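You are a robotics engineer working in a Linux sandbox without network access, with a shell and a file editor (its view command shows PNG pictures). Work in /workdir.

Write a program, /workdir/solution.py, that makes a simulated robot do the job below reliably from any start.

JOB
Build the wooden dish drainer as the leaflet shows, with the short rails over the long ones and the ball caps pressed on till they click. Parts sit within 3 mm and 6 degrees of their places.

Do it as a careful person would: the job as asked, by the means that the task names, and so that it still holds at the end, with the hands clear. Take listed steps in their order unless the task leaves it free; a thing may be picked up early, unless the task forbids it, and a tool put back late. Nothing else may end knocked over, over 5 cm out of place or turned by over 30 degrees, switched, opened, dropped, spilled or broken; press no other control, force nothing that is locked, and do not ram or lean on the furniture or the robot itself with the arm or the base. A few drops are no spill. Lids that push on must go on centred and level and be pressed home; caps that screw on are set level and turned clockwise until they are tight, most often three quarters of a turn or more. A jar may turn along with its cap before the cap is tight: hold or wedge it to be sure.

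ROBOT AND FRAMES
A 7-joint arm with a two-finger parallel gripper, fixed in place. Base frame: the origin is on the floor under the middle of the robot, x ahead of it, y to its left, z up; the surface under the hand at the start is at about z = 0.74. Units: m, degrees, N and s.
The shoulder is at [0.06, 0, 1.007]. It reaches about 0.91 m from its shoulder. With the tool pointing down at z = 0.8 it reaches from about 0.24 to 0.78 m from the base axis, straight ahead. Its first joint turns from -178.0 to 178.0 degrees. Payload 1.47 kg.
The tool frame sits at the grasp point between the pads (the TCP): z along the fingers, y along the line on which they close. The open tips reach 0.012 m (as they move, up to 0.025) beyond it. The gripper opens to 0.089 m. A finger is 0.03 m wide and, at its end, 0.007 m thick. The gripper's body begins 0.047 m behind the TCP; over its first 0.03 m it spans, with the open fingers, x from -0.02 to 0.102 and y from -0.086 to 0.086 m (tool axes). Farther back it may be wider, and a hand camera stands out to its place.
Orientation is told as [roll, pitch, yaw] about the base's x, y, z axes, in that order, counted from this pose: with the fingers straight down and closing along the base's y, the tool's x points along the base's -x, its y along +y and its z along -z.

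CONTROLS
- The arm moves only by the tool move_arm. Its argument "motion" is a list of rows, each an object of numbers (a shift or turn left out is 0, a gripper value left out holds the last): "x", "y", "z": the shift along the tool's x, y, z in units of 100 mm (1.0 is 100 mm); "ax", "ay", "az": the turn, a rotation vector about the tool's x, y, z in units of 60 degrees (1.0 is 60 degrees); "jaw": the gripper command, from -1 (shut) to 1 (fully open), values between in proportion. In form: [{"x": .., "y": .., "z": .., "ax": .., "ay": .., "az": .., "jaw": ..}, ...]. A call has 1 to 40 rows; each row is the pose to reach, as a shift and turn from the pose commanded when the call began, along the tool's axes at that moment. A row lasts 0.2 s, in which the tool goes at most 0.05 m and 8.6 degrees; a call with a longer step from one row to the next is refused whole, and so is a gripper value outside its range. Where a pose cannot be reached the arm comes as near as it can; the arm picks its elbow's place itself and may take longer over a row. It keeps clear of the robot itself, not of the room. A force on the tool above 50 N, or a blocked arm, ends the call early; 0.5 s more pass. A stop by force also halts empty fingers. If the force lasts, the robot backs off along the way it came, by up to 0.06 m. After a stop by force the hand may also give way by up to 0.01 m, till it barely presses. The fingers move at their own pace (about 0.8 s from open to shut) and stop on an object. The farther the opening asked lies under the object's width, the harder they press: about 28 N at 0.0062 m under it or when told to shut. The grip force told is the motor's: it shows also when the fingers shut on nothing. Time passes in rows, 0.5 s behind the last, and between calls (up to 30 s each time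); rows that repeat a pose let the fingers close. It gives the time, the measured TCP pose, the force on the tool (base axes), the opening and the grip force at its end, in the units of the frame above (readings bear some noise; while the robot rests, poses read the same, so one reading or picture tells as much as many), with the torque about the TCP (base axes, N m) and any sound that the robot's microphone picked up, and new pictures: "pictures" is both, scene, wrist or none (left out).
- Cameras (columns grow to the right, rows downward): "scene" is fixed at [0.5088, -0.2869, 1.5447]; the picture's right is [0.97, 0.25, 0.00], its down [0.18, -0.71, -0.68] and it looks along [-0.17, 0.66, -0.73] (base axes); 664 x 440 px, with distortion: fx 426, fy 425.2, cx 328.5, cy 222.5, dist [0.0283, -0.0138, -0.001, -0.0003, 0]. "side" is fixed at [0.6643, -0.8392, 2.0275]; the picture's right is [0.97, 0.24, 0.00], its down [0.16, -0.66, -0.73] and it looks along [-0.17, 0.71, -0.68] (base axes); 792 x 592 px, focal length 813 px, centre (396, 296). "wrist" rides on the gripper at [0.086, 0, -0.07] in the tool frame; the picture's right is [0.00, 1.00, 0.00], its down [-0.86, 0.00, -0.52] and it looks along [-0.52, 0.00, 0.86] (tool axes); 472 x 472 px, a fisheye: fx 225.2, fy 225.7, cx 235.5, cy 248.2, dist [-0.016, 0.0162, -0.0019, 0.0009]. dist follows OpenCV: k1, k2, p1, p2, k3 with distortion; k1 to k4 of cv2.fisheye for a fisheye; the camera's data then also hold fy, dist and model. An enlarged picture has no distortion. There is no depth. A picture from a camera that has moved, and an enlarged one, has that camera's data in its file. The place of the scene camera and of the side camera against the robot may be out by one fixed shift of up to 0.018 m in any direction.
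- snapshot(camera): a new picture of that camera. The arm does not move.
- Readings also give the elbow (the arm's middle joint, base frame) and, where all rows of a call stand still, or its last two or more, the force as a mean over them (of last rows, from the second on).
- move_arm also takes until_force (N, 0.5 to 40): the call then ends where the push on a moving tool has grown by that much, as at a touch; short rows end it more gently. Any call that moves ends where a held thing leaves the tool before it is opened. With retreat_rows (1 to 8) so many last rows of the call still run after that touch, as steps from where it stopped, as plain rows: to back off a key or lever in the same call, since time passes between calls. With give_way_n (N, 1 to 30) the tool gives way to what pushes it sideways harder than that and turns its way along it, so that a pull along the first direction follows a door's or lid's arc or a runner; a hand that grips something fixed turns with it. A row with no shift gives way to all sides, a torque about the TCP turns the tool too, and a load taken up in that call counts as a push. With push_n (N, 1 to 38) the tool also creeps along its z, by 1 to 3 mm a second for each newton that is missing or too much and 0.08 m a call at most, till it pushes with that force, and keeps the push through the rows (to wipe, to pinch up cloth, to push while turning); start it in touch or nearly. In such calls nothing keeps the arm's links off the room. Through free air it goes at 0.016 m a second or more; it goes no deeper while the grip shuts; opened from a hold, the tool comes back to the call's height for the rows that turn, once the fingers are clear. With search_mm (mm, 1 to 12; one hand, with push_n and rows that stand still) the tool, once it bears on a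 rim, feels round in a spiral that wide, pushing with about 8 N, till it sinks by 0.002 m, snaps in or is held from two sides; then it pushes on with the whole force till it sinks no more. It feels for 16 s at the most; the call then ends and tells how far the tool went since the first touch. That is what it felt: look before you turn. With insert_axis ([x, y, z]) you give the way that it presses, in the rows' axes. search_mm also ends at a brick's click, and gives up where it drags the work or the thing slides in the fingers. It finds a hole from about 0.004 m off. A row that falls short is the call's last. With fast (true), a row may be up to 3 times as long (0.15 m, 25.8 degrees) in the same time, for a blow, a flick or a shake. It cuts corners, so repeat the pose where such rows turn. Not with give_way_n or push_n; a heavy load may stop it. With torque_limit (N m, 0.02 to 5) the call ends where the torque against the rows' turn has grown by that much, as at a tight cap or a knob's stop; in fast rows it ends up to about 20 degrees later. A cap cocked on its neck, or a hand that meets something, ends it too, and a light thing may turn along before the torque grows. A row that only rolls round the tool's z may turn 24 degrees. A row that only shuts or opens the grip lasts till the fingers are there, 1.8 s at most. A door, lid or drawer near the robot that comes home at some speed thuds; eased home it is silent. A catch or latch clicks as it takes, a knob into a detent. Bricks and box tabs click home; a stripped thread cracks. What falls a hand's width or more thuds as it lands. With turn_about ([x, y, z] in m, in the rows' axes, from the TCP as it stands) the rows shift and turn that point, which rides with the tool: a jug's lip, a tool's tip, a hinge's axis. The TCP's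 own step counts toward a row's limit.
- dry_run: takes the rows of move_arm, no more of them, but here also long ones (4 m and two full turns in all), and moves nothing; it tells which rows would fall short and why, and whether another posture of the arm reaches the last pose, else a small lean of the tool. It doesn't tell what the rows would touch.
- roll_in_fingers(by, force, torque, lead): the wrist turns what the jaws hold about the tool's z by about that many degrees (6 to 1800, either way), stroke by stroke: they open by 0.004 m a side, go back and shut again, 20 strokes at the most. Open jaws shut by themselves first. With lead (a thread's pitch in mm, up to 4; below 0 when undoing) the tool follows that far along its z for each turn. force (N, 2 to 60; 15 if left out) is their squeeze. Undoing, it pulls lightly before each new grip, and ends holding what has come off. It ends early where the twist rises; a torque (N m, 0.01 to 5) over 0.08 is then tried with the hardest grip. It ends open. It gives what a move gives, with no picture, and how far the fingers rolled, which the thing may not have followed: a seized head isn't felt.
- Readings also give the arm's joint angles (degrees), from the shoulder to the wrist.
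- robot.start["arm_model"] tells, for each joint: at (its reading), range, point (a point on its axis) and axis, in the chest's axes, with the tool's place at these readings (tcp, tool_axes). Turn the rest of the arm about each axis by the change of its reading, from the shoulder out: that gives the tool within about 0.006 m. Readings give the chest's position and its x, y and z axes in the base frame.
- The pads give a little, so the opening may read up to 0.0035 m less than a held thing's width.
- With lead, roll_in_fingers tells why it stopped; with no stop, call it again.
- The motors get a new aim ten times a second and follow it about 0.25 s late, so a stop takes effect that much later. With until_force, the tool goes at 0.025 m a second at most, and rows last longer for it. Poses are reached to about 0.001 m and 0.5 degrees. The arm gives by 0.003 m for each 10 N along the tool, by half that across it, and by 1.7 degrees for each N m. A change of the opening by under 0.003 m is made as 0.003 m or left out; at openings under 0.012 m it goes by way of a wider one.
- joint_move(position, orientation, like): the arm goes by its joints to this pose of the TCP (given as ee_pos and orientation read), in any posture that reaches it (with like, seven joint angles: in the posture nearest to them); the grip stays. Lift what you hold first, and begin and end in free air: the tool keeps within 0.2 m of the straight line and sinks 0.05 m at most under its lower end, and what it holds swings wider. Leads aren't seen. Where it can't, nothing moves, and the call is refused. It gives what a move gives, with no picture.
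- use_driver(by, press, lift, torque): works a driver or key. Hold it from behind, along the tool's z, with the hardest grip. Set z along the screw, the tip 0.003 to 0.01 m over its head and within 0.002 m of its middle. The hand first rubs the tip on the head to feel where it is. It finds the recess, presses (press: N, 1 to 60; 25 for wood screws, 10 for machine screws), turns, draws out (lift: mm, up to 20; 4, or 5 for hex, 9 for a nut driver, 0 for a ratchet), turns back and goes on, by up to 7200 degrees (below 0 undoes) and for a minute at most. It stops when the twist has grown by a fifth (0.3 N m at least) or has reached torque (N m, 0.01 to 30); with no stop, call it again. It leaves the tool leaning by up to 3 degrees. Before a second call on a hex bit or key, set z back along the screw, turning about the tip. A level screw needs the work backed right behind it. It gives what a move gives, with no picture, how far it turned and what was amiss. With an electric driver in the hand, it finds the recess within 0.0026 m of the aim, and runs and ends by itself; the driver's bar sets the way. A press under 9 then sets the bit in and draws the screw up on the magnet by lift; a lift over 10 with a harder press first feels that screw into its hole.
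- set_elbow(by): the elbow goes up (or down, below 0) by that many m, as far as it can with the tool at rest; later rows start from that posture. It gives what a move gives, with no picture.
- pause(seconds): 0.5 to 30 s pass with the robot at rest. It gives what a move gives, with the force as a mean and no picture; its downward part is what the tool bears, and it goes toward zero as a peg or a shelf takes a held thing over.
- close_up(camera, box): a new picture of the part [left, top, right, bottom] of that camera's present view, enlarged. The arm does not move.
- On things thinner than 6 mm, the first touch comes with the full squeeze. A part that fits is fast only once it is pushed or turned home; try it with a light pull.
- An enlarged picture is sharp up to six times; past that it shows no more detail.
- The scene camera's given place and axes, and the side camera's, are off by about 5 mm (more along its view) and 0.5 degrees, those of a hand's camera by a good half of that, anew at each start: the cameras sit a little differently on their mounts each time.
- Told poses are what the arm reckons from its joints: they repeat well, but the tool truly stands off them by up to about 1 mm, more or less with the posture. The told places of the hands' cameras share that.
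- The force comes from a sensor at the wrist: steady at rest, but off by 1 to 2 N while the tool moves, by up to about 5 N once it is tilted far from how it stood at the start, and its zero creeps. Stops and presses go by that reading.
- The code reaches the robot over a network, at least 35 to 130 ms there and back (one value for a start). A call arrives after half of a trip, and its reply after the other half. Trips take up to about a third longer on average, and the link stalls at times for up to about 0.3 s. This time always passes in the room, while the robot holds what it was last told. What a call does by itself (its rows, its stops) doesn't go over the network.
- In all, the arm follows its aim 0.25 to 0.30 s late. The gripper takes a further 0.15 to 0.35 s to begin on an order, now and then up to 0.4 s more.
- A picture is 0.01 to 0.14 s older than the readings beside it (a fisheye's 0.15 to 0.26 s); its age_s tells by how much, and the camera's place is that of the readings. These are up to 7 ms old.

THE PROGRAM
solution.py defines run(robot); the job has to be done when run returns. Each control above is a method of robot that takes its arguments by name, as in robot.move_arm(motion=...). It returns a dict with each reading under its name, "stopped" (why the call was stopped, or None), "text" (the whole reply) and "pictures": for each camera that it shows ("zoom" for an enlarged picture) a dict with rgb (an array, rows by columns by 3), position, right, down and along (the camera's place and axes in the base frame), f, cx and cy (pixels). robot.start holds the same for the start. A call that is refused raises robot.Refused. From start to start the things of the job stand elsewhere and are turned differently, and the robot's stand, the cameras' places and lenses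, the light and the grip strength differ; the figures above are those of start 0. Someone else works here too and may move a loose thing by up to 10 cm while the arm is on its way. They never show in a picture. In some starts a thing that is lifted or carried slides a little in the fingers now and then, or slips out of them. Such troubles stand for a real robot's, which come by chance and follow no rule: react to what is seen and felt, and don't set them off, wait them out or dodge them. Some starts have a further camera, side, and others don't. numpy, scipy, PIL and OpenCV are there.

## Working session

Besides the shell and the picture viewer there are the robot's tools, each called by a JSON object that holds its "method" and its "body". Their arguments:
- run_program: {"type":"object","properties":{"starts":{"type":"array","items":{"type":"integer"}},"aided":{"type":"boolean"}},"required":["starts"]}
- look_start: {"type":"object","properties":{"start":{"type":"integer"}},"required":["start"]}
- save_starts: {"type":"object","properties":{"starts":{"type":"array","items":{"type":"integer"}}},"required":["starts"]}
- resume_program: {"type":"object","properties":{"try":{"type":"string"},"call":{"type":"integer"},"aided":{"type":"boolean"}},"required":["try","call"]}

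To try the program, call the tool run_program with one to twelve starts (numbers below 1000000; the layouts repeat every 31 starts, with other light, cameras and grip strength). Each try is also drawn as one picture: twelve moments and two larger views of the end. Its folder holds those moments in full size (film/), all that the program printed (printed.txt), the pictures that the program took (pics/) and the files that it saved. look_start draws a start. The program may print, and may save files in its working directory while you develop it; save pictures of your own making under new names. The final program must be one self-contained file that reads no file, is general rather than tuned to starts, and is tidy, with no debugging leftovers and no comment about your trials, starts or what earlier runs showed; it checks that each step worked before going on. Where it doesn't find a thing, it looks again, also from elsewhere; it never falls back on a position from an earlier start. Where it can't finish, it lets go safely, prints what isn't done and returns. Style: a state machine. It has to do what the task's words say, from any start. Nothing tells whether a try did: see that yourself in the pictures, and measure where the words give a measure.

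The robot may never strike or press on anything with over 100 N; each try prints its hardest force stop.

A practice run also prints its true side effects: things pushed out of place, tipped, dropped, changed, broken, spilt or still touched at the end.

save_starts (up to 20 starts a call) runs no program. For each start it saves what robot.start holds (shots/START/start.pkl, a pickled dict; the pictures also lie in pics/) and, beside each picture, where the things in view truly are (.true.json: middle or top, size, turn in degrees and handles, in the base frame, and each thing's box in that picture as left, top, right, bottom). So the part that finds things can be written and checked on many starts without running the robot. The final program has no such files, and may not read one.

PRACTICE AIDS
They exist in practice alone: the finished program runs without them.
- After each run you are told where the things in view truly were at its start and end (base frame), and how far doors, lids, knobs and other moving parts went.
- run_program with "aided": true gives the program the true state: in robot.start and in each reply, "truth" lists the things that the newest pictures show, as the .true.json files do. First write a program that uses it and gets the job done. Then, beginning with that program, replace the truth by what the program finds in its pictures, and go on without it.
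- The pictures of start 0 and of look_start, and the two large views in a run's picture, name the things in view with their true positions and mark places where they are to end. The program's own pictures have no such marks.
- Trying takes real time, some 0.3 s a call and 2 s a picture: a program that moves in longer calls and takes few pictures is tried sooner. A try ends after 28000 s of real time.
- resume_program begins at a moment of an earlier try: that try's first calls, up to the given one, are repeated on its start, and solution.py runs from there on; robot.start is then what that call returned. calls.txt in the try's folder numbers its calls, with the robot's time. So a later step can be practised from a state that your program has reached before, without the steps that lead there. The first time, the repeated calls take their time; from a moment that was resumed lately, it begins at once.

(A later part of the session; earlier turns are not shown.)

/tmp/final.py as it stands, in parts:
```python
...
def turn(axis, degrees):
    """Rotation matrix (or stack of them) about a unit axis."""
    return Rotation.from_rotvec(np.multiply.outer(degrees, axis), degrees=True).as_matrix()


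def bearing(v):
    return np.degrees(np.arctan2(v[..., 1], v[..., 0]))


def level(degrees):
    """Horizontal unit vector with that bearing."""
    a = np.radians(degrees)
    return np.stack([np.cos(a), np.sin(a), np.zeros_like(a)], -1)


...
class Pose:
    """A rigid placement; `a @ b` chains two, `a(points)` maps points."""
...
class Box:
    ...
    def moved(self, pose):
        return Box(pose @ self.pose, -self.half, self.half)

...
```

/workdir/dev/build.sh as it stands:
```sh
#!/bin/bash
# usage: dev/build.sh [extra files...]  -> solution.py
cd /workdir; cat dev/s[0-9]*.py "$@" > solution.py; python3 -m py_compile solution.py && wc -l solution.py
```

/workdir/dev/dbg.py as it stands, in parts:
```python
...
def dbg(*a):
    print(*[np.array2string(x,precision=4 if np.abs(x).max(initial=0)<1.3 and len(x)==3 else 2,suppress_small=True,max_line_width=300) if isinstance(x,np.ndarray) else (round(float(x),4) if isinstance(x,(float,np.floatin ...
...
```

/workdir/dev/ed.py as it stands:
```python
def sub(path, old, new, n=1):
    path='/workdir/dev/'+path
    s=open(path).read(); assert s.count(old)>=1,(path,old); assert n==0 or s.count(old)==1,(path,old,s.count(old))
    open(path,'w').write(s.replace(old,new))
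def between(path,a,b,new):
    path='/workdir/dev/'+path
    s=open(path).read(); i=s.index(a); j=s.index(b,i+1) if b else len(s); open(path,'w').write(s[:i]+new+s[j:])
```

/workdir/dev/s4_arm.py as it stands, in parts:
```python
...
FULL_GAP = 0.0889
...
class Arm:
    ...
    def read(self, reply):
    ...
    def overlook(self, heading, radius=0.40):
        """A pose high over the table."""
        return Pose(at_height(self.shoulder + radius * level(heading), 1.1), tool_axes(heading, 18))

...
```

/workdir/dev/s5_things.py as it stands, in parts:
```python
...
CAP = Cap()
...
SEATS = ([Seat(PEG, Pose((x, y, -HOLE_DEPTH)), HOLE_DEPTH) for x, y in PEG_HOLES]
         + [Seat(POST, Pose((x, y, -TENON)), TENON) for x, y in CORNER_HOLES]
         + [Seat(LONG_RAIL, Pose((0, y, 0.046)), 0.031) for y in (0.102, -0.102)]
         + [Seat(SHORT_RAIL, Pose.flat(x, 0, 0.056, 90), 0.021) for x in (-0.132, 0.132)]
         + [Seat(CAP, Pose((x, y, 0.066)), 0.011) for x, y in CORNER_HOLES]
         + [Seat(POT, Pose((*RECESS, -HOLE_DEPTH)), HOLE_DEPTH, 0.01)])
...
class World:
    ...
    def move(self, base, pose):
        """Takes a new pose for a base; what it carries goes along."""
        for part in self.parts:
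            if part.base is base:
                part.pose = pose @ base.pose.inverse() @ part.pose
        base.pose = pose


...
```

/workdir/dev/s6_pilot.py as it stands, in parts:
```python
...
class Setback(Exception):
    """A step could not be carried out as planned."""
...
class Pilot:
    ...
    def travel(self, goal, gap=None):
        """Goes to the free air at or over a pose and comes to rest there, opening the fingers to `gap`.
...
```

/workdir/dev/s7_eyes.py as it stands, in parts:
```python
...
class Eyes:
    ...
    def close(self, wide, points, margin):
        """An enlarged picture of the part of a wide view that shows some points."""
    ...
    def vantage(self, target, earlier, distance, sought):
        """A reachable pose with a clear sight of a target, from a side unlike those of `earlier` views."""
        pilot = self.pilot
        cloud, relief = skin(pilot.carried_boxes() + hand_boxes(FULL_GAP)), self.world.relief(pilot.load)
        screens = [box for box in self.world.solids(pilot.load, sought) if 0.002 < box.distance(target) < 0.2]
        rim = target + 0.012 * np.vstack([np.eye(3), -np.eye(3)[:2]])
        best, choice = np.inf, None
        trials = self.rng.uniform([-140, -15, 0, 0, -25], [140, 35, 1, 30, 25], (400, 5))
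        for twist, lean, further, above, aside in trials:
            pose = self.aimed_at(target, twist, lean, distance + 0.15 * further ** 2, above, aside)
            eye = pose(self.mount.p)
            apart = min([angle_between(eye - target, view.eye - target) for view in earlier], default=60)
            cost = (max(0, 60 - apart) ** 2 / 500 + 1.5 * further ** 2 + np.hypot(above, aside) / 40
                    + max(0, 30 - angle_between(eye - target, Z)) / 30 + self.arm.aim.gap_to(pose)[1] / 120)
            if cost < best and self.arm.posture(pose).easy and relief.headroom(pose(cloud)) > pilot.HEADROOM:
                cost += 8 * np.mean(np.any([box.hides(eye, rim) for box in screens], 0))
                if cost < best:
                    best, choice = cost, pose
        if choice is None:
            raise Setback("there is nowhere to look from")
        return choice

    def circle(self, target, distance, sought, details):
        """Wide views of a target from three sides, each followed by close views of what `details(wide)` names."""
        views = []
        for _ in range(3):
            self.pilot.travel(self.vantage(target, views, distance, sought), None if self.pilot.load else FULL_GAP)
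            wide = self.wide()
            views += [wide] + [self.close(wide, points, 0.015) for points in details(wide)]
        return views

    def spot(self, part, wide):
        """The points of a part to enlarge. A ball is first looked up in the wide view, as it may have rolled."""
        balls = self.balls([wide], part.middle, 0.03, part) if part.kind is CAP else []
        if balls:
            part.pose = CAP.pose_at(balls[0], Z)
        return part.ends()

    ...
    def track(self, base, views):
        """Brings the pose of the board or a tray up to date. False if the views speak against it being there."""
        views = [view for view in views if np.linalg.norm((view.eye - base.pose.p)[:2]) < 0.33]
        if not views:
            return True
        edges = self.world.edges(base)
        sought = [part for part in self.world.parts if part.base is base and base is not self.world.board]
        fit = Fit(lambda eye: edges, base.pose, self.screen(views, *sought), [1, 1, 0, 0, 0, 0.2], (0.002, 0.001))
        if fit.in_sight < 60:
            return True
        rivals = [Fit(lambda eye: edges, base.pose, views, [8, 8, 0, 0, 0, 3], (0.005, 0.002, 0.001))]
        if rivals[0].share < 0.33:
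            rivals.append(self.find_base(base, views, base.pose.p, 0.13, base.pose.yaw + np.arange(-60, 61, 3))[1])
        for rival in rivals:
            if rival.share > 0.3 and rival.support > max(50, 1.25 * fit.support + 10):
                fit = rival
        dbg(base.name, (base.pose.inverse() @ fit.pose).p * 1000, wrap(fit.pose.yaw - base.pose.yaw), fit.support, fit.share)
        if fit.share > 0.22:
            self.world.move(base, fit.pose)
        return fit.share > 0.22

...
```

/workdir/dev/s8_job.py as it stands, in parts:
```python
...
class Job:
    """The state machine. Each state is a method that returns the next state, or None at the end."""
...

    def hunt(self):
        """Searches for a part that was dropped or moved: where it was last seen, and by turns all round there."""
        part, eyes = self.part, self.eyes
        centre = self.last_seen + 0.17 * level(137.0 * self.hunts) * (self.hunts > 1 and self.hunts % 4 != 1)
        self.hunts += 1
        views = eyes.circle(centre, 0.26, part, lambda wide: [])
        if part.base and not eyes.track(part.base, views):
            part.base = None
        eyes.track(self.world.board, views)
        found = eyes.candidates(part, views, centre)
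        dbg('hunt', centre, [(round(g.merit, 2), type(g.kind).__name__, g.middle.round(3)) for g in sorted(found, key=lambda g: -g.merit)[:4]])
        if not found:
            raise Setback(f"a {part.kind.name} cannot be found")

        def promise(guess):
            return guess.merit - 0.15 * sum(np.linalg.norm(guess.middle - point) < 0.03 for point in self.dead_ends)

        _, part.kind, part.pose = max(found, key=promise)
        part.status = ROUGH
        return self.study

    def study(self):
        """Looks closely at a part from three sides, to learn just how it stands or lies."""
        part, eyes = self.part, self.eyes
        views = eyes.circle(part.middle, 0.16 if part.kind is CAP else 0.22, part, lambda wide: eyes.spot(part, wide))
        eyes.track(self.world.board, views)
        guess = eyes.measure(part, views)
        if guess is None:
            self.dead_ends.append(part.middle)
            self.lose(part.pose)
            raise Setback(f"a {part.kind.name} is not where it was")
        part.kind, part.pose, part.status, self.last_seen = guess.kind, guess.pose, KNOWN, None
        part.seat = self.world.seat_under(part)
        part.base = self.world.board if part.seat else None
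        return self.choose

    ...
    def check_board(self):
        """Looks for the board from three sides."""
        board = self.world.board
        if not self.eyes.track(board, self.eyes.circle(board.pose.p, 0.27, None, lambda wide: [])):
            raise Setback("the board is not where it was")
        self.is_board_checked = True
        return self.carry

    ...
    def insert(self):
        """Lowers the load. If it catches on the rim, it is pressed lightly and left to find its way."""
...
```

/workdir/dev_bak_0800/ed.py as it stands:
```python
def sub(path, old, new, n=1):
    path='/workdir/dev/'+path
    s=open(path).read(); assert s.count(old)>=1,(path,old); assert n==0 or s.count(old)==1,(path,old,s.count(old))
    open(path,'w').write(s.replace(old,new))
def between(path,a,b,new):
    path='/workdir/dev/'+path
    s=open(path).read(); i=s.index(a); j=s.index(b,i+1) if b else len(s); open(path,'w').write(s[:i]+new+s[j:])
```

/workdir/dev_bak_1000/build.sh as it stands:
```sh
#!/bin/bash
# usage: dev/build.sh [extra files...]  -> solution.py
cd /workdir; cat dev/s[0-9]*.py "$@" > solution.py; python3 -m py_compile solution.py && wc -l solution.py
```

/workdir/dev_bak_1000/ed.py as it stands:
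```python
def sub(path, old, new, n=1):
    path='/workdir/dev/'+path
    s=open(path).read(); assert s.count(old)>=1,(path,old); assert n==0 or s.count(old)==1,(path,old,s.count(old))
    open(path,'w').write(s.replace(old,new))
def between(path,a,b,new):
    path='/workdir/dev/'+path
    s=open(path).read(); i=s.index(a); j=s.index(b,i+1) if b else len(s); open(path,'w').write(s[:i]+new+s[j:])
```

```bash
cd /workdir && python3 - <<'E'
import glob,re,collections,os
for f in sorted(glob.glob('runs/0*_start*/debug.txt')):
    r=f.split('/')[1]
    if int(r[:3])<14: continue
    L=open(f).read().split('\n')
    if not any(l.startswith('== survey') for l in L): continue
    st=None; dropped=False; ev=[]
    for i,l in enumerate(L):
        if l.startswith('=='): st=l.split()[1]
        if l.startswith('SETBACK') and ('left the tool' in l or 'injected' in l): dropped=True
        if l.startswith('seated') or l.startswith('CLICK'): dropped=False
        if l.startswith('SETBACK') and not dropped: ev.append(st+':'+l[17:50])
        m=re.match(r'(board|peg tray|rail tray) \[\s*(\S+)\s+(\S+)',l)
        if m and max(abs(float(m[2])),abs(float(m[3])))>6: ev.append(st+':'+l[:40])
    if ev: print(r,ev[:4])
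E
```

```text
014_start1 ["study:a ball cap is not where it was') ", 'approach:a ball cap lies where the hand ca', 'approach:a ball cap lies where the hand ca', 'approach:a ball cap lies where the hand ca']
014_start10 ["study:a ball cap is not where it was') ", "hunt:a ball cap cannot be found') ", "hunt:a ball cap cannot be found') ", "hunt:a ball cap cannot be found') "]
014_start3 ["study:a short rail is not where it was'", "study:a ball cap is not where it was') ", "hunt:a ball cap cannot be found') ", "hunt:a ball cap cannot be found') "]
014_start31 ["insert:a ball cap does not go in') ", "insert:a ball cap does not go in') ", "study:a ball cap is not where it was') ", "hunt:a ball cap cannot be found') "]
017_start33 ["approach:a ball cap is not where it was') ", "study:a ball cap is not where it was') "]
017_start39 ["insert:a ball cap does not go in') "]
018_start62 ["study:a long rail is not where it was')", "study:a long rail is not where it was')", "study:a long rail is not where it was')", "study:a long rail is not where it was')"]
018_start71 ['carry:row 1 steps farther than a row ca']
018_start73 ["study:a long rail is not where it was')", "approach:a long rail is not where it was')", "study:a long rail is not where it was')", "study:a long rail is not where it was')"]
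024_start94 ["insert:a ball cap does not go in') "]
024_start95 ["insert:a ball cap does not go in') "]
024_start96 ["approach:a ball cap is not where it was') ", "study:a ball cap is not where it was') "]
024_start97 ["approach:a ball cap is not where it was') ", "study:a ball cap is not where it was') "]
024_start98 ["approach:a ball cap is not where it was') ", "study:a ball cap is not where it was') "]
025_start103 ["study:a ball cap is not where it was') "]
032_start127 ["study:a ball cap is not where it was') "]
032_start130 ["pick:the fingers missed a ball cap') ", "study:a ball cap is not where it was') "]
035_start13 ["study:a ball cap is not where it was') "]
035_start18 ["release:a long rail does not go in') ", "release:a long rail does not go in') ", "release:a long rail does not go in') "]
035_start19 ["approach:a ball cap is not where it was') ", "study:a ball cap is not where it was') "]
```

```bash
cd /workdir && cat > /tmp/e.py <<'E'
import sys; sys.path.insert(0,'dev')
from ed import *
sub('s8_job.py','''        views = eyes.circle(centre, 0.26, part, lambda wide: [])
        if part.base and not eyes.track(part.base, views):
            part.base = None
        eyes.track(self.world.board, views)
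''','''        views = self.look_round(centre, 0.26)
''')
sub('s8_job.py','''        views = eyes.circle(part.middle, 0.16 if part.kind is CAP else 0.22, part, lambda wide: eyes.spot(part, wide))
        eyes.track(self.world.board, views)
''','''        views = self.look_round(part.middle, 0.16 if part.kind is CAP else 0.22, closely=True)
''')
sub('s8_job.py','''    def hunt(self):''','''    def look_round(self, centre, distance, closely=False):
        """Views of a place from three sides. They also show whether the board, or the part's tray, has moved."""
        views = self.eyes.circle(centre, distance, self.part, closely)
        for base in self.world.bases:
            if base in (self.world.board, self.part.base):
                self.eyes.track(base, views)
        return views

    def hunt(self):''')
sub('s8_job.py''',''', 0.27, None, lambda wide: [])''',''', 0.27)''',0)
between('s7_eyes.py','''    def circle(self''','''    def spot(self''','''    def circle(self, target, distance, sought=None, closely=False):
        """Wide views of a target from three sides; if `closely`, each is followed by close views of `sought`."""
        views = []
        for _ in range(3):
            self.pilot.travel(self.vantage(target, views, distance, sought), None if self.pilot.load else FULL_GAP)
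            wide = self.wide()
            views.append(wide)
            if closely:
                views += [self.close(wide, points, 0.015) for points in self.spot(sought, wide)]
        return views

''')
E
python3 /tmp/e.py; grep -n "circle(" dev/s*.py; cat > dev/e14.py <<'E'

# ---- development only: beliefs about the trays / board are falsified, as if someone had moved them
import random
_appr=Job.approach
def _moved_approach(self):
    if not hasattr(self,'_mv'): self._mv=random.Random(int(self.robot.start['pictures']['wrist']['rgb'].sum())); self._mvd=set()
    i=SEATS.index(self.seat); w=self.world
    base={1:w.peg_tray,7:w.peg_tray,4:w.board,10:w.rail_tray,12:w.board}.get(i)
    if base and i not in self._mvd:
        self._mvd.add(i); d=self._mv.uniform(.02,.09)*level(self._mv.uniform(0,360)); yaw=self._mv.uniform(-15,15)
        w.move(base,Pose(base.pose.p+d,base.pose.R@turn(Z,yaw))); dbg('INJECT move',base.name,d*1000,yaw)
    return _appr(self)
_moved_approach.__name__='approach'; Job.approach=_moved_approach
E
dev/build.sh dev/dbg.py dev/e14.py
```

```text
dev/s3_edges.py:85:        rows = [self._circle(i, eye) for i in range(1, len(self.corners) - 1)]
dev/s3_edges.py:97:    def _circle(self, i, eye):
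dev/s3_edges.py:150:        cv2.circle(best, (int(col), int(row)), int(0.02 / step), -1.0, -1)
dev/s7_eyes.py:25:            cv2.circle(covered, pixel.round().astype(int).tolist(), min(3, 1 + round(0.001 / size)), 1, -1)
dev/s7_eyes.py:207:    def circle(self, target, distance, sought=None, closely=False):
dev/s8_job.py:125:        views = self.eyes.circle(centre, distance, self.part, closely)
dev/s8_job.py:284:        if not self.eyes.track(board, self.eyes.circle(board.pose.p, 0.27)):
dev/s8_job.py:411:        views = self.eyes.circle(world.board.pose(0.05 * Z), 0.27)
2397 solution.py
```

{"method": "run_program", "body": {"starts": [66,67,68,69], "aided": true}}

```text
start 66: the program ran to its end; ended at 1319 s after 724 calls; force stops 0; side effects: none; picture: runs/043_start66/film.png
truly, at the start (base frame, m): drilled drainer board middle [0.437, 0.092, 0.752], turned -86.0 degrees; plate peg middle [0.41, -0.145, 0.807], turned -90.0 degrees; plate peg middle [0.41, -0.215, 0.807], turned -90.0 degrees; plate peg middle [0.41, -0.285, 0.807], turned -90.0 degrees; plate peg middle [0.47, -0.145, 0.807], turned -90.0 degrees; plate peg middle [0.47, -0.215, 0.807], turned -90.0 degrees; plate peg middle [0.47, -0.285, 0.807], turned -90.0 degrees; corner post middle [0.55, -0.128, 0.8], turned -90.0 degrees; corner post middle [0.55, -0.186, 0.8], turned -90.0 degrees; corner post middle [0.55, -0.244, 0.8], turned -90.0 degrees; corner post middle [0.55, -0.302, 0.8], turned -90.0 degrees; long rail middle [0.434, 0.522, 0.767], turned -9.0 degrees; short rail middle [0.426, 0.466, 0.767], turned -9.0 degrees; long rail middle [0.417, 0.411, 0.767], turned -9.0 degrees; short rail middle [0.408, 0.356, 0.767], turned -9.0 degrees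; cutlery pot middle [0.343, -0.219, 0.807], turned -54.0 degrees
truly, at the end (base frame, m): drilled drainer board middle [0.437, 0.092, 0.752], turned -86.0 degrees; plate peg middle [0.47, 0.182, 0.801], turned -88.0 degrees; plate peg middle [0.39, 0.176, 0.801], turned -41.0 degrees; plate peg middle [0.393, 0.132, 0.801], turned 5.0 degrees; plate peg middle [0.473, 0.139, 0.801], turned -10.0 degrees; plate peg middle [0.476, 0.095, 0.801], turned 4.0 degrees; plate peg middle [0.397, 0.089, 0.801], turned 4.0 degrees; corner post middle [0.528, 0.231, 0.794], turned 6.0 degrees; corner post middle [0.549, -0.032, 0.794], turned -40.0 degrees; corner post middle [0.325, 0.215, 0.794], turned 94.0 degrees; corner post middle [0.346, -0.048, 0.794], turned -70.0 degrees; long rail middle [0.336, 0.084, 0.815], turned 94.0 degrees; short rail middle [0.447, -0.04, 0.825], turned 4.0 degrees; long rail middle [0.539, 0.1, 0.815], turned -85.0 degrees; short rail middle [0.427, 0.223, 0.825], turned 5.0 degrees; cutlery pot middle [0.442, 0.019, 0.801], turned -86.0 degrees
The dish drainer is built.

start 67: the program ran to its end; ended at 951 s after 536 calls; force stops 0; side effects: none; picture: runs/043_start67/film.png
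truly, at the start (base frame, m): drilled drainer board middle [0.423, 0.454, 0.752], turned -48.0 degrees; plate peg middle [0.569, 0.223, 0.807], turned -45.0 degrees; plate peg middle [0.619, 0.173, 0.807], turned -45.0 degrees; plate peg middle [0.668, 0.124, 0.807], turned -45.0 degrees; plate peg middle [0.612, 0.265, 0.807], turned -45.0 degrees; plate peg middle [0.661, 0.216, 0.807], turned -45.0 degrees; plate peg middle [0.711, 0.166, 0.807], turned -45.0 degrees; corner post middle [0.656, 0.334, 0.8], turned -45.0 degrees; corner post middle [0.697, 0.293, 0.8], turned -45.0 degrees; corner post middle [0.738, 0.252, 0.8], turned -45.0 degrees; corner post middle [0.779, 0.211, 0.8], turned -45.0 degrees; long rail middle [0.125, 0.752, 0.767], turned 43.0 degrees; short rail middle [0.163, 0.712, 0.767], turned 43.0 degrees; long rail middle [0.201, 0.671, 0.767], turned 43.0 degrees; short rail middle [0.24, 0.63, 0.767], turned 43.0 degrees; cutlery pot middle [0.584, 0.085, 0.807], turned 114.0 degrees
truly, at the end (base frame, m): drilled drainer board middle [0.423, 0.454, 0.752], turned -48.0 degrees; plate peg middle [0.423, 0.514, 0.801], turned 27.0 degrees; plate peg middle [0.335, 0.492, 0.801], turned -3.0 degrees; plate peg middle [0.394, 0.427, 0.801], turned 46.0 degrees; plate peg middle [0.394, 0.546, 0.801], turned -18.0 degrees; plate peg middle [0.453, 0.481, 0.801], turned 42.0 degrees; plate peg middle [0.364, 0.46, 0.801], turned 41.0 degrees; corner post middle [0.411, 0.621, 0.794], turned 42.0 degrees; corner post middle [0.588, 0.425, 0.794], turned 28.0 degrees; corner post middle [0.259, 0.484, 0.794], turned 12.0 degrees; corner post middle [0.436, 0.288, 0.794], turned 42.0 degrees; long rail middle [0.348, 0.386, 0.815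], turned 132.0 degrees; short rail middle [0.512, 0.357, 0.825], turned 42.0 degrees; long rail middle [0.5, 0.523, 0.815], turned 132.0 degrees; short rail middle [0.335, 0.552, 0.825], turned 42.0 degrees; cutlery pot middle [0.471, 0.4, 0.801], turned -129.0 degrees
The dish drainer is built.

start 68: the program ran to its end; ended at 640 s after 345 calls; force stops 0; side effects: none; picture: runs/043_start68/film.png
truly, at the start (base frame, m): drilled drainer board middle [0.421, 0.444, 0.752], turned -43.0 degrees; plate peg middle [0.569, 0.223, 0.807], turned -45.0 degrees; plate peg middle [0.619, 0.173, 0.807], turned -45.0 degrees; plate peg middle [0.668, 0.124, 0.807], turned -45.0 degrees; plate peg middle [0.612, 0.265, 0.807], turned -45.0 degrees; plate peg middle [0.661, 0.216, 0.807], turned -45.0 degrees; plate peg middle [0.711, 0.166, 0.807], turned -45.0 degrees; corner post middle [0.656, 0.334, 0.8], turned -45.0 degrees; corner post middle [0.697, 0.293, 0.8], turned -45.0 degrees; corner post middle [0.738, 0.252, 0.8], turned -45.0 degrees; corner post middle [0.779, 0.211, 0.8], turned -45.0 degrees; long rail middle [0.122, 0.734, 0.767], turned 36.0 degrees; short rail middle [0.155, 0.689, 0.767], turned 36.0 degrees; long rail middle [0.188, 0.644, 0.767], turned 36.0 degrees; short rail middle [0.221, 0.598, 0.767], turned 36.0 degrees; cutlery pot middle [0.578, 0.08, 0.807], turned -171.0 degrees
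truly, at the end (base frame, m): drilled drainer board middle [0.421, 0.444, 0.752], turned -43.0 degrees; plate peg middle [0.416, 0.504, 0.801], turned 32.0 degrees; plate peg middle [0.329, 0.475, 0.801], turned 2.0 degrees; plate peg middle [0.394, 0.415, 0.801], turned 49.0 degrees; plate peg middle [0.384, 0.533, 0.801], turned -13.0 degrees; plate peg middle [0.448, 0.474, 0.801], turned 47.0 degrees; plate peg middle [0.362, 0.445, 0.801], turned 48.0 degrees; corner post middle [0.393, 0.609, 0.794], turned 47.0 degrees; corner post middle [0.696, 0.294, 0.8], turned -45.0 degrees; corner post middle [0.736, 0.254, 0.8], turned -55.0 degrees; corner post middle [0.587, 0.429, 0.794], turned 3.0 degrees; long rail middle [0.122, 0.734, 0.767], turned 36.0 degrees; short rail middle [0.155, 0.689, 0.767], turned 36.0 degrees; long rail middle [0.188, 0.644, 0.767], turned 36.0 degrees; short rail middle [0.221, 0.598, 0.767], turned 36.0 degrees; cutlery pot middle [0.578, 0.08, 0.807], turned -171.0 degrees
Not done: 2 x post, 2 x long rail, 2 x short rail, 4 x ball cap, 1 x cutlery pot still to be fitted (there is nowhere to look from).

start 69: the program ran to its end; ended at 1013 s after 577 calls; force stops 0; side effects: none; picture: runs/043_start69/film.png
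truly, at the start (base frame, m): drilled drainer board middle [0.474, 0.413, 0.752], turned -49.0 degrees; plate peg middle [0.605, 0.187, 0.807], turned -45.0 degrees; plate peg middle [0.654, 0.138, 0.807], turned -45.0 degrees; plate peg middle [0.704, 0.088, 0.807], turned -45.0 degrees; plate peg middle [0.647, 0.23, 0.807], turned -45.0 degrees; plate peg middle [0.697, 0.18, 0.807], turned -45.0 degrees; plate peg middle [0.746, 0.131, 0.807], turned -45.0 degrees; corner post middle [0.692, 0.298, 0.8], turned -45.0 degrees; corner post middle [0.733, 0.257, 0.8], turned -45.0 degrees; corner post middle [0.774, 0.216, 0.8], turned -45.0 degrees; corner post middle [0.815, 0.175, 0.8], turned -45.0 degrees; long rail middle [0.17, 0.682, 0.767], turned 41.0 degrees; short rail middle [0.207, 0.64, 0.767], turned 41.0 degrees; long rail middle [0.243, 0.597, 0.767], turned 41.0 degrees; short rail middle [0.28, 0.555, 0.767], turned 41.0 degrees; cutlery pot middle [0.633, 0.032, 0.807], turned -45.0 degrees
truly, at the end (base frame, m): drilled drainer board middle [0.474, 0.413, 0.752], turned -49.0 degrees; plate peg middle [0.475, 0.472, 0.801], turned 40.0 degrees; plate peg middle [0.386, 0.453, 0.801], turned -4.0 degrees; plate peg middle [0.444, 0.387, 0.801], turned 41.0 degrees; plate peg middle [0.447, 0.505, 0.801], turned -5.0 degrees; plate peg middle [0.504, 0.439, 0.801], turned 41.0 degrees; plate peg middle [0.415, 0.42, 0.801], turned 41.0 degrees; corner post middle [0.466, 0.58, 0.794], turned 71.0 degrees; corner post middle [0.638, 0.379, 0.794], turned -5.0 degrees; corner post middle [0.311, 0.447, 0.794], turned -44.0 degrees; corner post middle [0.483, 0.246, 0.794], turned -95.0 degrees; long rail middle [0.396, 0.347, 0.815],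 turned 131.0 degrees; short rail middle [0.56, 0.313, 0.825], turned 41.0 degrees; long rail middle [0.552, 0.48, 0.815], turned 131.0 degrees; short rail middle [0.388, 0.513, 0.825], turned 41.0 degrees; cutlery pot middle [0.521, 0.358, 0.801], turned -94.0 degrees
The dish drainer is built.
```

```bash
cd /workdir; for r in 66 67 68 69; do echo "--- $r"; grep -E "INJECT|SETBACK|^found|^(peg tray|rail tray|board) \[ *-?[0-9]{2}|TRUEEND|^leaflet" runs/043_start$r/debug.txt | tail -n +4 | uniq | cut -c1-130 | head -34; done
```

```text
--- 66
found peg tray 0.4957 0.5352 [ 0.4281 -0.2149  0.752 ] -89.8342
found rail tray 0.6529 0.7613 [0.4208 0.4373 0.752 ] -99.1389
INJECT move peg tray [-15.42 -33.04   0.  ] 4.3595
SETBACK Setback('a peg is not where it was') 
found peg tray 0.4371 0.2994 [ 0.4274 -0.2143  0.752 ] -90.086
SETBACK Setback('a peg is not where it was') 
found peg tray 0.3999 0.3324 [ 0.4277 -0.2156  0.752 ] -89.8726
peg tray [-31.04  17.53   0.  ] -4.398 228 0.3324
INJECT move board [ -1.03 -78.65   0.  ] -6.192
found board 0.5767 0.7687 [0.4355 0.0912 0.764 ] -85.4127
board [-78.72  -1.55   0.  ] 6.1235 206 0.7687
INJECT move peg tray [ 29.51 -27.02   0.  ] -6.5189
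SETBACK Setback('a post is not where it was') 
found peg tray 0.538 0.3232 [ 0.4275 -0.2147  0.752 ] -90.1226
peg tray [-24.51 -32.71   0.  ] 6.2689 201 0.3232
INJECT move rail tray [-15.7 -66.    0. ] -9.2826
SETBACK Setback('a long rail is not where it was') 
found rail tray 0.5853 0.6801 [0.4206 0.4381 0.752 ] -99.0193
rail tray [-68.28  -6.42   0.  ] 9.4022 963 0.6801
SETBACK Setback('stopped in row 5: the held thing left the tool; the commanded pose is now the measured one') 
INJECT move board [22.74  4.35  0.  ] -11.4703
SETBACK Setback('stopped in row 6: the held thing left the tool; the commanded pose is now the measured one') 
found board 0.4634 0.5713 [0.4365 0.0914 0.764 ] -85.6018
SETBACK Setback('a ball cap does not go in') 
SETBACK Setback('stopped in row 5: the held thing left the tool; the commanded pose is now the measured one') 
TRUEEND 15 [(1.0, 'long rail', [-0.4, 0.9, -0.0], 0), (0.9, 'cutlery pot', [0.8, -0.6, 0.0], 0), (0.7, 'short rail', [0.2, 0.6, -0
--- 67
found peg tray 0.4329 0.5529 [0.632  0.1858 0.752 ] -44.9044
found rail tray 0.54 0.6024 [0.1821 0.6907 0.752 ] -46.8522
INJECT move peg tray [-48.25 -41.16   0.  ] -7.0937
SETBACK Setback('the fingers missed a peg') 
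found peg tray 0.3418 0.3121 [0.631  0.1869 0.752 ] -44.7252
INJECT move board [  0.93 -80.52   0.  ] 2.9575
found board 0.4978 0.8075 [0.4233 0.4542 0.764 ] -47.905
board [-57.76  56.33   0.  ] -3.0902 193 0.8075
INJECT move peg tray [-12.48 -39.39   0.  ] 10.6569
SETBACK Setback('a post is not where it was') 
found peg tray 0.4999 0.3555 [0.6322 0.1855 0.752 ] -44.9145
peg tray [-10.    39.19   0.  ] -10.8463 235 0.3555
INJECT move rail tray [ 7.21 57.14  0.  ] -4.7883
SETBACK Setback('a long rail is not where it was') 
found rail tray 0.5932 0.5549 [0.1822 0.6911 0.752 ] -46.7499
rail tray [ 40.07 -40.84   0.  ] 4.8907 819 0.5549
INJECT move board [14.68 58.77  0.  ] 12.8716
found board 0.2904 0.4368 [0.4238 0.4547 0.764 ] -47.8916
board [ 21.08 -55.5    0.  ] -12.8177 235 0.4368
TRUEEND 15 [(1.1, 'cutlery pot', [0.1, -1.1, 0.0], 0), (1.0, 'long rail', [0.4, 0.9, -0.0], 0), (0.8, 'corner post', [-0.0, 0.7, -
--- 68
found peg tray 0.4559 0.6028 [0.6308 0.1876 0.752 ] -44.9474
found rail tray 0.6043 0.6154 [0.1711 0.6674 0.752 ] -54.0032
INJECT move peg tray [13.08 60.88  0.  ] 4.5087
SETBACK Setback('a peg is not where it was') 
found peg tray 0.4171 0.3286 [0.6311 0.1877 0.752 ] -45.0131
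peg tray [ 29.67 -54.58   0.  ] -4.5744 184 0.3286
INJECT move board [-32.24 -54.42   0.  ] -4.4891
found board 0.5346 0.7423 [0.4205 0.4461 0.764 ] -42.7275
board [-18.26  60.77   0.  ] 4.3438 193 0.7423
INJECT move peg tray [54.71 64.59  0.  ] 9.116
SETBACK Setback('a post is not where it was') 
found peg tray 0.4966 0.2421 [0.6327 0.1878 0.752 ] -44.8294
SETBACK Setback('a post is not where it was') 
found peg tray 0.4572 0.2899 [0.632  0.1873 0.752 ] -45.0414
found peg tray 0.5448 0.2572 [0.6314 0.1875 0.752 ] -45.0999
SETBACK Setback('a post is not where it was') 
found peg tray 0.4819 0.2973 [0.6326 0.1894 0.752 ] -44.2481
SETBACK Setback('a post is not where it was') 
SETBACK Setback('a post cannot be found') 
SETBACK Setback('there is nowhere to look from') 
TRUEEND 15 [(290.5, 'long rail', [-284.5, 7.3, -58.0], 0), (238.4, 'cutlery pot', [231.3, -56.6, 12.5], 0), (236.9, 'short rail', 
--- 69
found peg tray 0.4065 0.5936 [0.666  0.1495 0.752 ] -45.0728
found rail tray 0.5713 0.7702 [0.2254 0.6173 0.752 ] -49.1295
INJECT move peg tray [ 80.35 -29.52   0.  ] -8.4904
SETBACK Setback('the hand met something on its way to a peg') 
found peg tray 0.4853 0.3458 [0.6669 0.1495 0.752 ] -45.2799
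peg tray [-70.91 -46.34   0.  ] 8.2834 213 0.3458
INJECT move board [-83.09  -4.65   0.  ] -5.2436
found board 0.543 0.8199 [0.4736 0.4116 0.764 ] -49.3885
board [44.23 69.7   0.  ] 5.1607 223 0.8199
INJECT move peg tray [ 28.62 -80.9    0.  ] -0.0457
SETBACK Setback('a post is not where it was') 
found peg tray 0.4787 0.3778 [0.6673 0.1493 0.752 ] -45.0562
peg tray [-77.24  36.68   0.  ] 0.2694 238 0.3778
INJECT move rail tray [-43.75 -63.04   0.  ] 4.3808
SETBACK Setback('a long rail is not where it was') 
found rail tray 0.5452 0.5289 [0.2255 0.6167 0.752 ] -49.0427
rail tray [-12.83  75.28   0.  ] -4.2941 714 0.5289
INJECT move board [-37.17  77.94   0.  ] -1.6758
found board 0.3531 0.3925 [0.4743 0.4118 0.764 ] -49.5963
board [ 83.87 -19.74   0.  ] 1.5297 210 0.3925
TRUEEND 15 [(1.0, 'long rail', [-1.0, -0.1, -0.0], 0), (1.0, 'corner post', [-0.1, 0.8, -0.5], 0), (0.9, 'long rail', [-0.3, 0.9, 
```

```bash
cd /workdir && python3 - <<'E'
import glob,re,numpy as np
bad=[];good=[]
for f in sorted(glob.glob('runs/0[234]*_start*/debug.txt')):
    first={}
    for l in open(f):
        m=re.match(r'found (board|peg tray|rail tray) (\S+) (\S+) \[\s*(\S+)\s+(\S+)',l)
        if m:
            p=np.array([float(m[4]),float(m[5])])
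            if m[1] not in first: first[m[1]]=p; continue
            (bad if np.linalg.norm(p-first[m[1]])>.015 else good).append((m[1],float(m[2]),float(m[3]),f[5:17]))
print(len(good),len(bad))
for n in ('board','peg tray','rail tray'):
    g=np.array([x[1:3] for x in good if x[0]==n]); 
    if len(g): print(n,len(g),np.percentile(g,[0,10,50],axis=0).T.round(2).tolist())
print(sorted(bad,key=lambda x:-x[2])[:12])
E
grep -n -A40 "INJECT move peg tray \[54" runs/043_start68/debug.txt | grep -vE "^[0-9]+-(   pic|   state)" | cut -c1-140 | head -5; tail -40 runs/043_start68/debug.txt | grep -E "^==|SETB" | head -8 | cut -c1-120;  grep -n "^hunt" runs/043_start68/debug.txt | cut -c1-140
```

```text
30 3
board 15 [[0.13, 0.15, 0.24], [0.14, 0.15, 0.28]]
peg tray 12 [[0.34, 0.4, 0.48], [0.24, 0.26, 0.32]]
rail tray 3 [[0.55, 0.55, 0.59], [0.53, 0.53, 0.55]]
[('board', 0.0818, 0.1536, '035_start15/'), ('board', 0.0852, 0.1157, '025_start103'), ('board', 0.0806, 0.0913, '027_start99/')]
183:INJECT move peg tray [54.71 64.59  0.  ] 9.116
184-hold 2.7114 [ 28.75   0.76   0.81  -6.72 -18.84 -19.64] 0.038
185-approach post [0.734  0.3674 0.754 ] [ 0.13 -0.71  0.    0.    0.    0.  ] 42 0.1694
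187-SETBACK Setback('a post is not where it was') 
188-== recover post 295.1 [34.9 52.5 -8.1 57.2 -1.3 51.9 22.5]
== choose post 613.0 [ 50.6  51.8 -15.9  67.5 -15.1  34.7  49.3]
== study post 613.0 [ 50.6  51.8 -15.9  67.5 -15.1  34.7  49.3]
SETBACK Setback('there is nowhere to look from') 
== recover post 613.0 [ 50.6  51.8 -15.9  67.5 -15.1  34.7  49.3]
== choose post 616.1 [ 50.6  51.8 -15.9  67.5 -15.1  34.7  49.3]
== study post 616.1 [ 50.6  51.8 -15.9  67.5 -15.1  34.7  49.3]
SETBACK Setback('there is nowhere to look from') 
== recover post 616.1 [ 50.6  51.8 -15.9  67.5 -15.1  34.7  49.3]
207:hunt [0.7338 0.3681 0.772 ] [(np.float64(0.48), 'Rod', array([0.742, 0.256, 0.812])), (np.float64(0.47), 'Rod', array([0.696, 0.301, 0.8
271:hunt [0.7371 0.256  0.772 ] [(np.float64(0.44), 'Rod', array([0.74 , 0.262, 0.815])), (np.float64(0.43), 'Rod', array([0.737, 0.257, 0.8
283:hunt [0.7371 0.256  0.772 ] [(np.float64(0.44), 'Rod', array([0.739, 0.249, 0.814])), (np.float64(0.43), 'Rod', array([0.738, 0.25 , 0.8
294:hunt [0.7489 0.0864 0.772 ] []
300:hunt [0.844  0.3881 0.772 ] [(np.float64(0.49), 'Rod', array([0.738, 0.256, 0.812])), (np.float64(0.48), 'Rod', array([0.738, 0.256, 0.8
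```

```bash
cd /workdir && sed -n 300,330p runs/043_start68/debug.txt | cut -c1-150 | grep -v "^   state" | head -24; cat > /tmp/e.py <<'E'
import sys; sys.path.insert(0,'dev')
from ed import *
sub('s7_eyes.py','''rival.share > 0.3 and rival.support''','''rival.share > 0.22 and rival.support''')
sub('s7_eyes.py','''        best, choice = np.inf, None
        trials''','''        best, choice = np.inf, self.arm.overlook(bearing(target - self.arm.shoulder) + 15 * (len(earlier) % 3 - 1))
        trials''')
sub('s7_eyes.py','''        if choice is None:
            raise Setback("there is nowhere to look from")
''','')
sub('s7_eyes.py','''"""A reachable pose with a clear sight of a target, from a side unlike those of `earlier` views."""''','''"""A pose with a clear sight of a target, from a side unlike those of `earlier` views; or else one high up."""''')
E
python3 /tmp/e.py
```

```text
hunt [0.844  0.3881 0.772 ] [(np.float64(0.49), 'Rod', array([0.738, 0.256, 0.812])), (np.float64(0.48), 'Rod', array([0.738, 0.256, 0.812])), (np.flo
== study post 568.4 [ 50.6  51.8 -15.9  67.5 -15.1  34.7  49.3]
SETBACK Setback('there is nowhere to look from') 
== recover post 568.4 [ 50.6  51.8 -15.9  67.5 -15.1  34.7  49.3]
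== choose post 579.0 [ 50.6  51.8 -15.9  67.5 -15.1  34.7  49.3]
== study post 579.0 [ 50.6  51.8 -15.9  67.5 -15.1  34.7  49.3]
SETBACK Setback('there is nowhere to look from') 
== recover post 579.0 [ 50.6  51.8 -15.9  67.5 -15.1  34.7  49.3]
== choose post 582.1 [ 50.6  51.8 -15.9  67.5 -15.1  34.7  49.3]
== study post 582.1 [ 50.6  51.8 -15.9  67.5 -15.1  34.7  49.3]
SETBACK Setback('there is nowhere to look from') 
== recover post 582.1 [ 50.6  51.8 -15.9  67.5 -15.1  34.7  49.3]
== choose post 585.2 [ 50.6  51.8 -15.9  67.5 -15.1  34.7  49.3]
== study post 585.2 [ 50.6  51.8 -15.9  67.5 -15.1  34.7  49.3]
SETBACK Setback('there is nowhere to look from') 
== recover post 585.2 [ 50.6  51.8 -15.9  67.5 -15.1  34.7  49.3]
== choose post 588.3 [ 50.6  51.8 -15.9  67.5 -15.1  34.7  49.3]
== study post 588.3 [ 50.6  51.8 -15.9  67.5 -15.1  34.7  49.3]
SETBACK Setback('there is nowhere to look from') 
== recover post 588.3 [ 50.6  51.8 -15.9  67.5 -15.1  34.7  49.3]
== choose post 591.4 [ 50.6  51.8 -15.9  67.5 -15.1  34.7  49.3]
== study post 591.4 [ 50.6  51.8 -15.9  67.5 -15.1  34.7  49.3]
SETBACK Setback('there is nowhere to look from') 
== recover post 591.4 [ 50.6  51.8 -15.9  67.5 -15.1  34.7  49.3]
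```

```bash
cd /workdir; dev/build.sh dev/dbg.py dev/e9.py
```

```text
2411 solution.py
```

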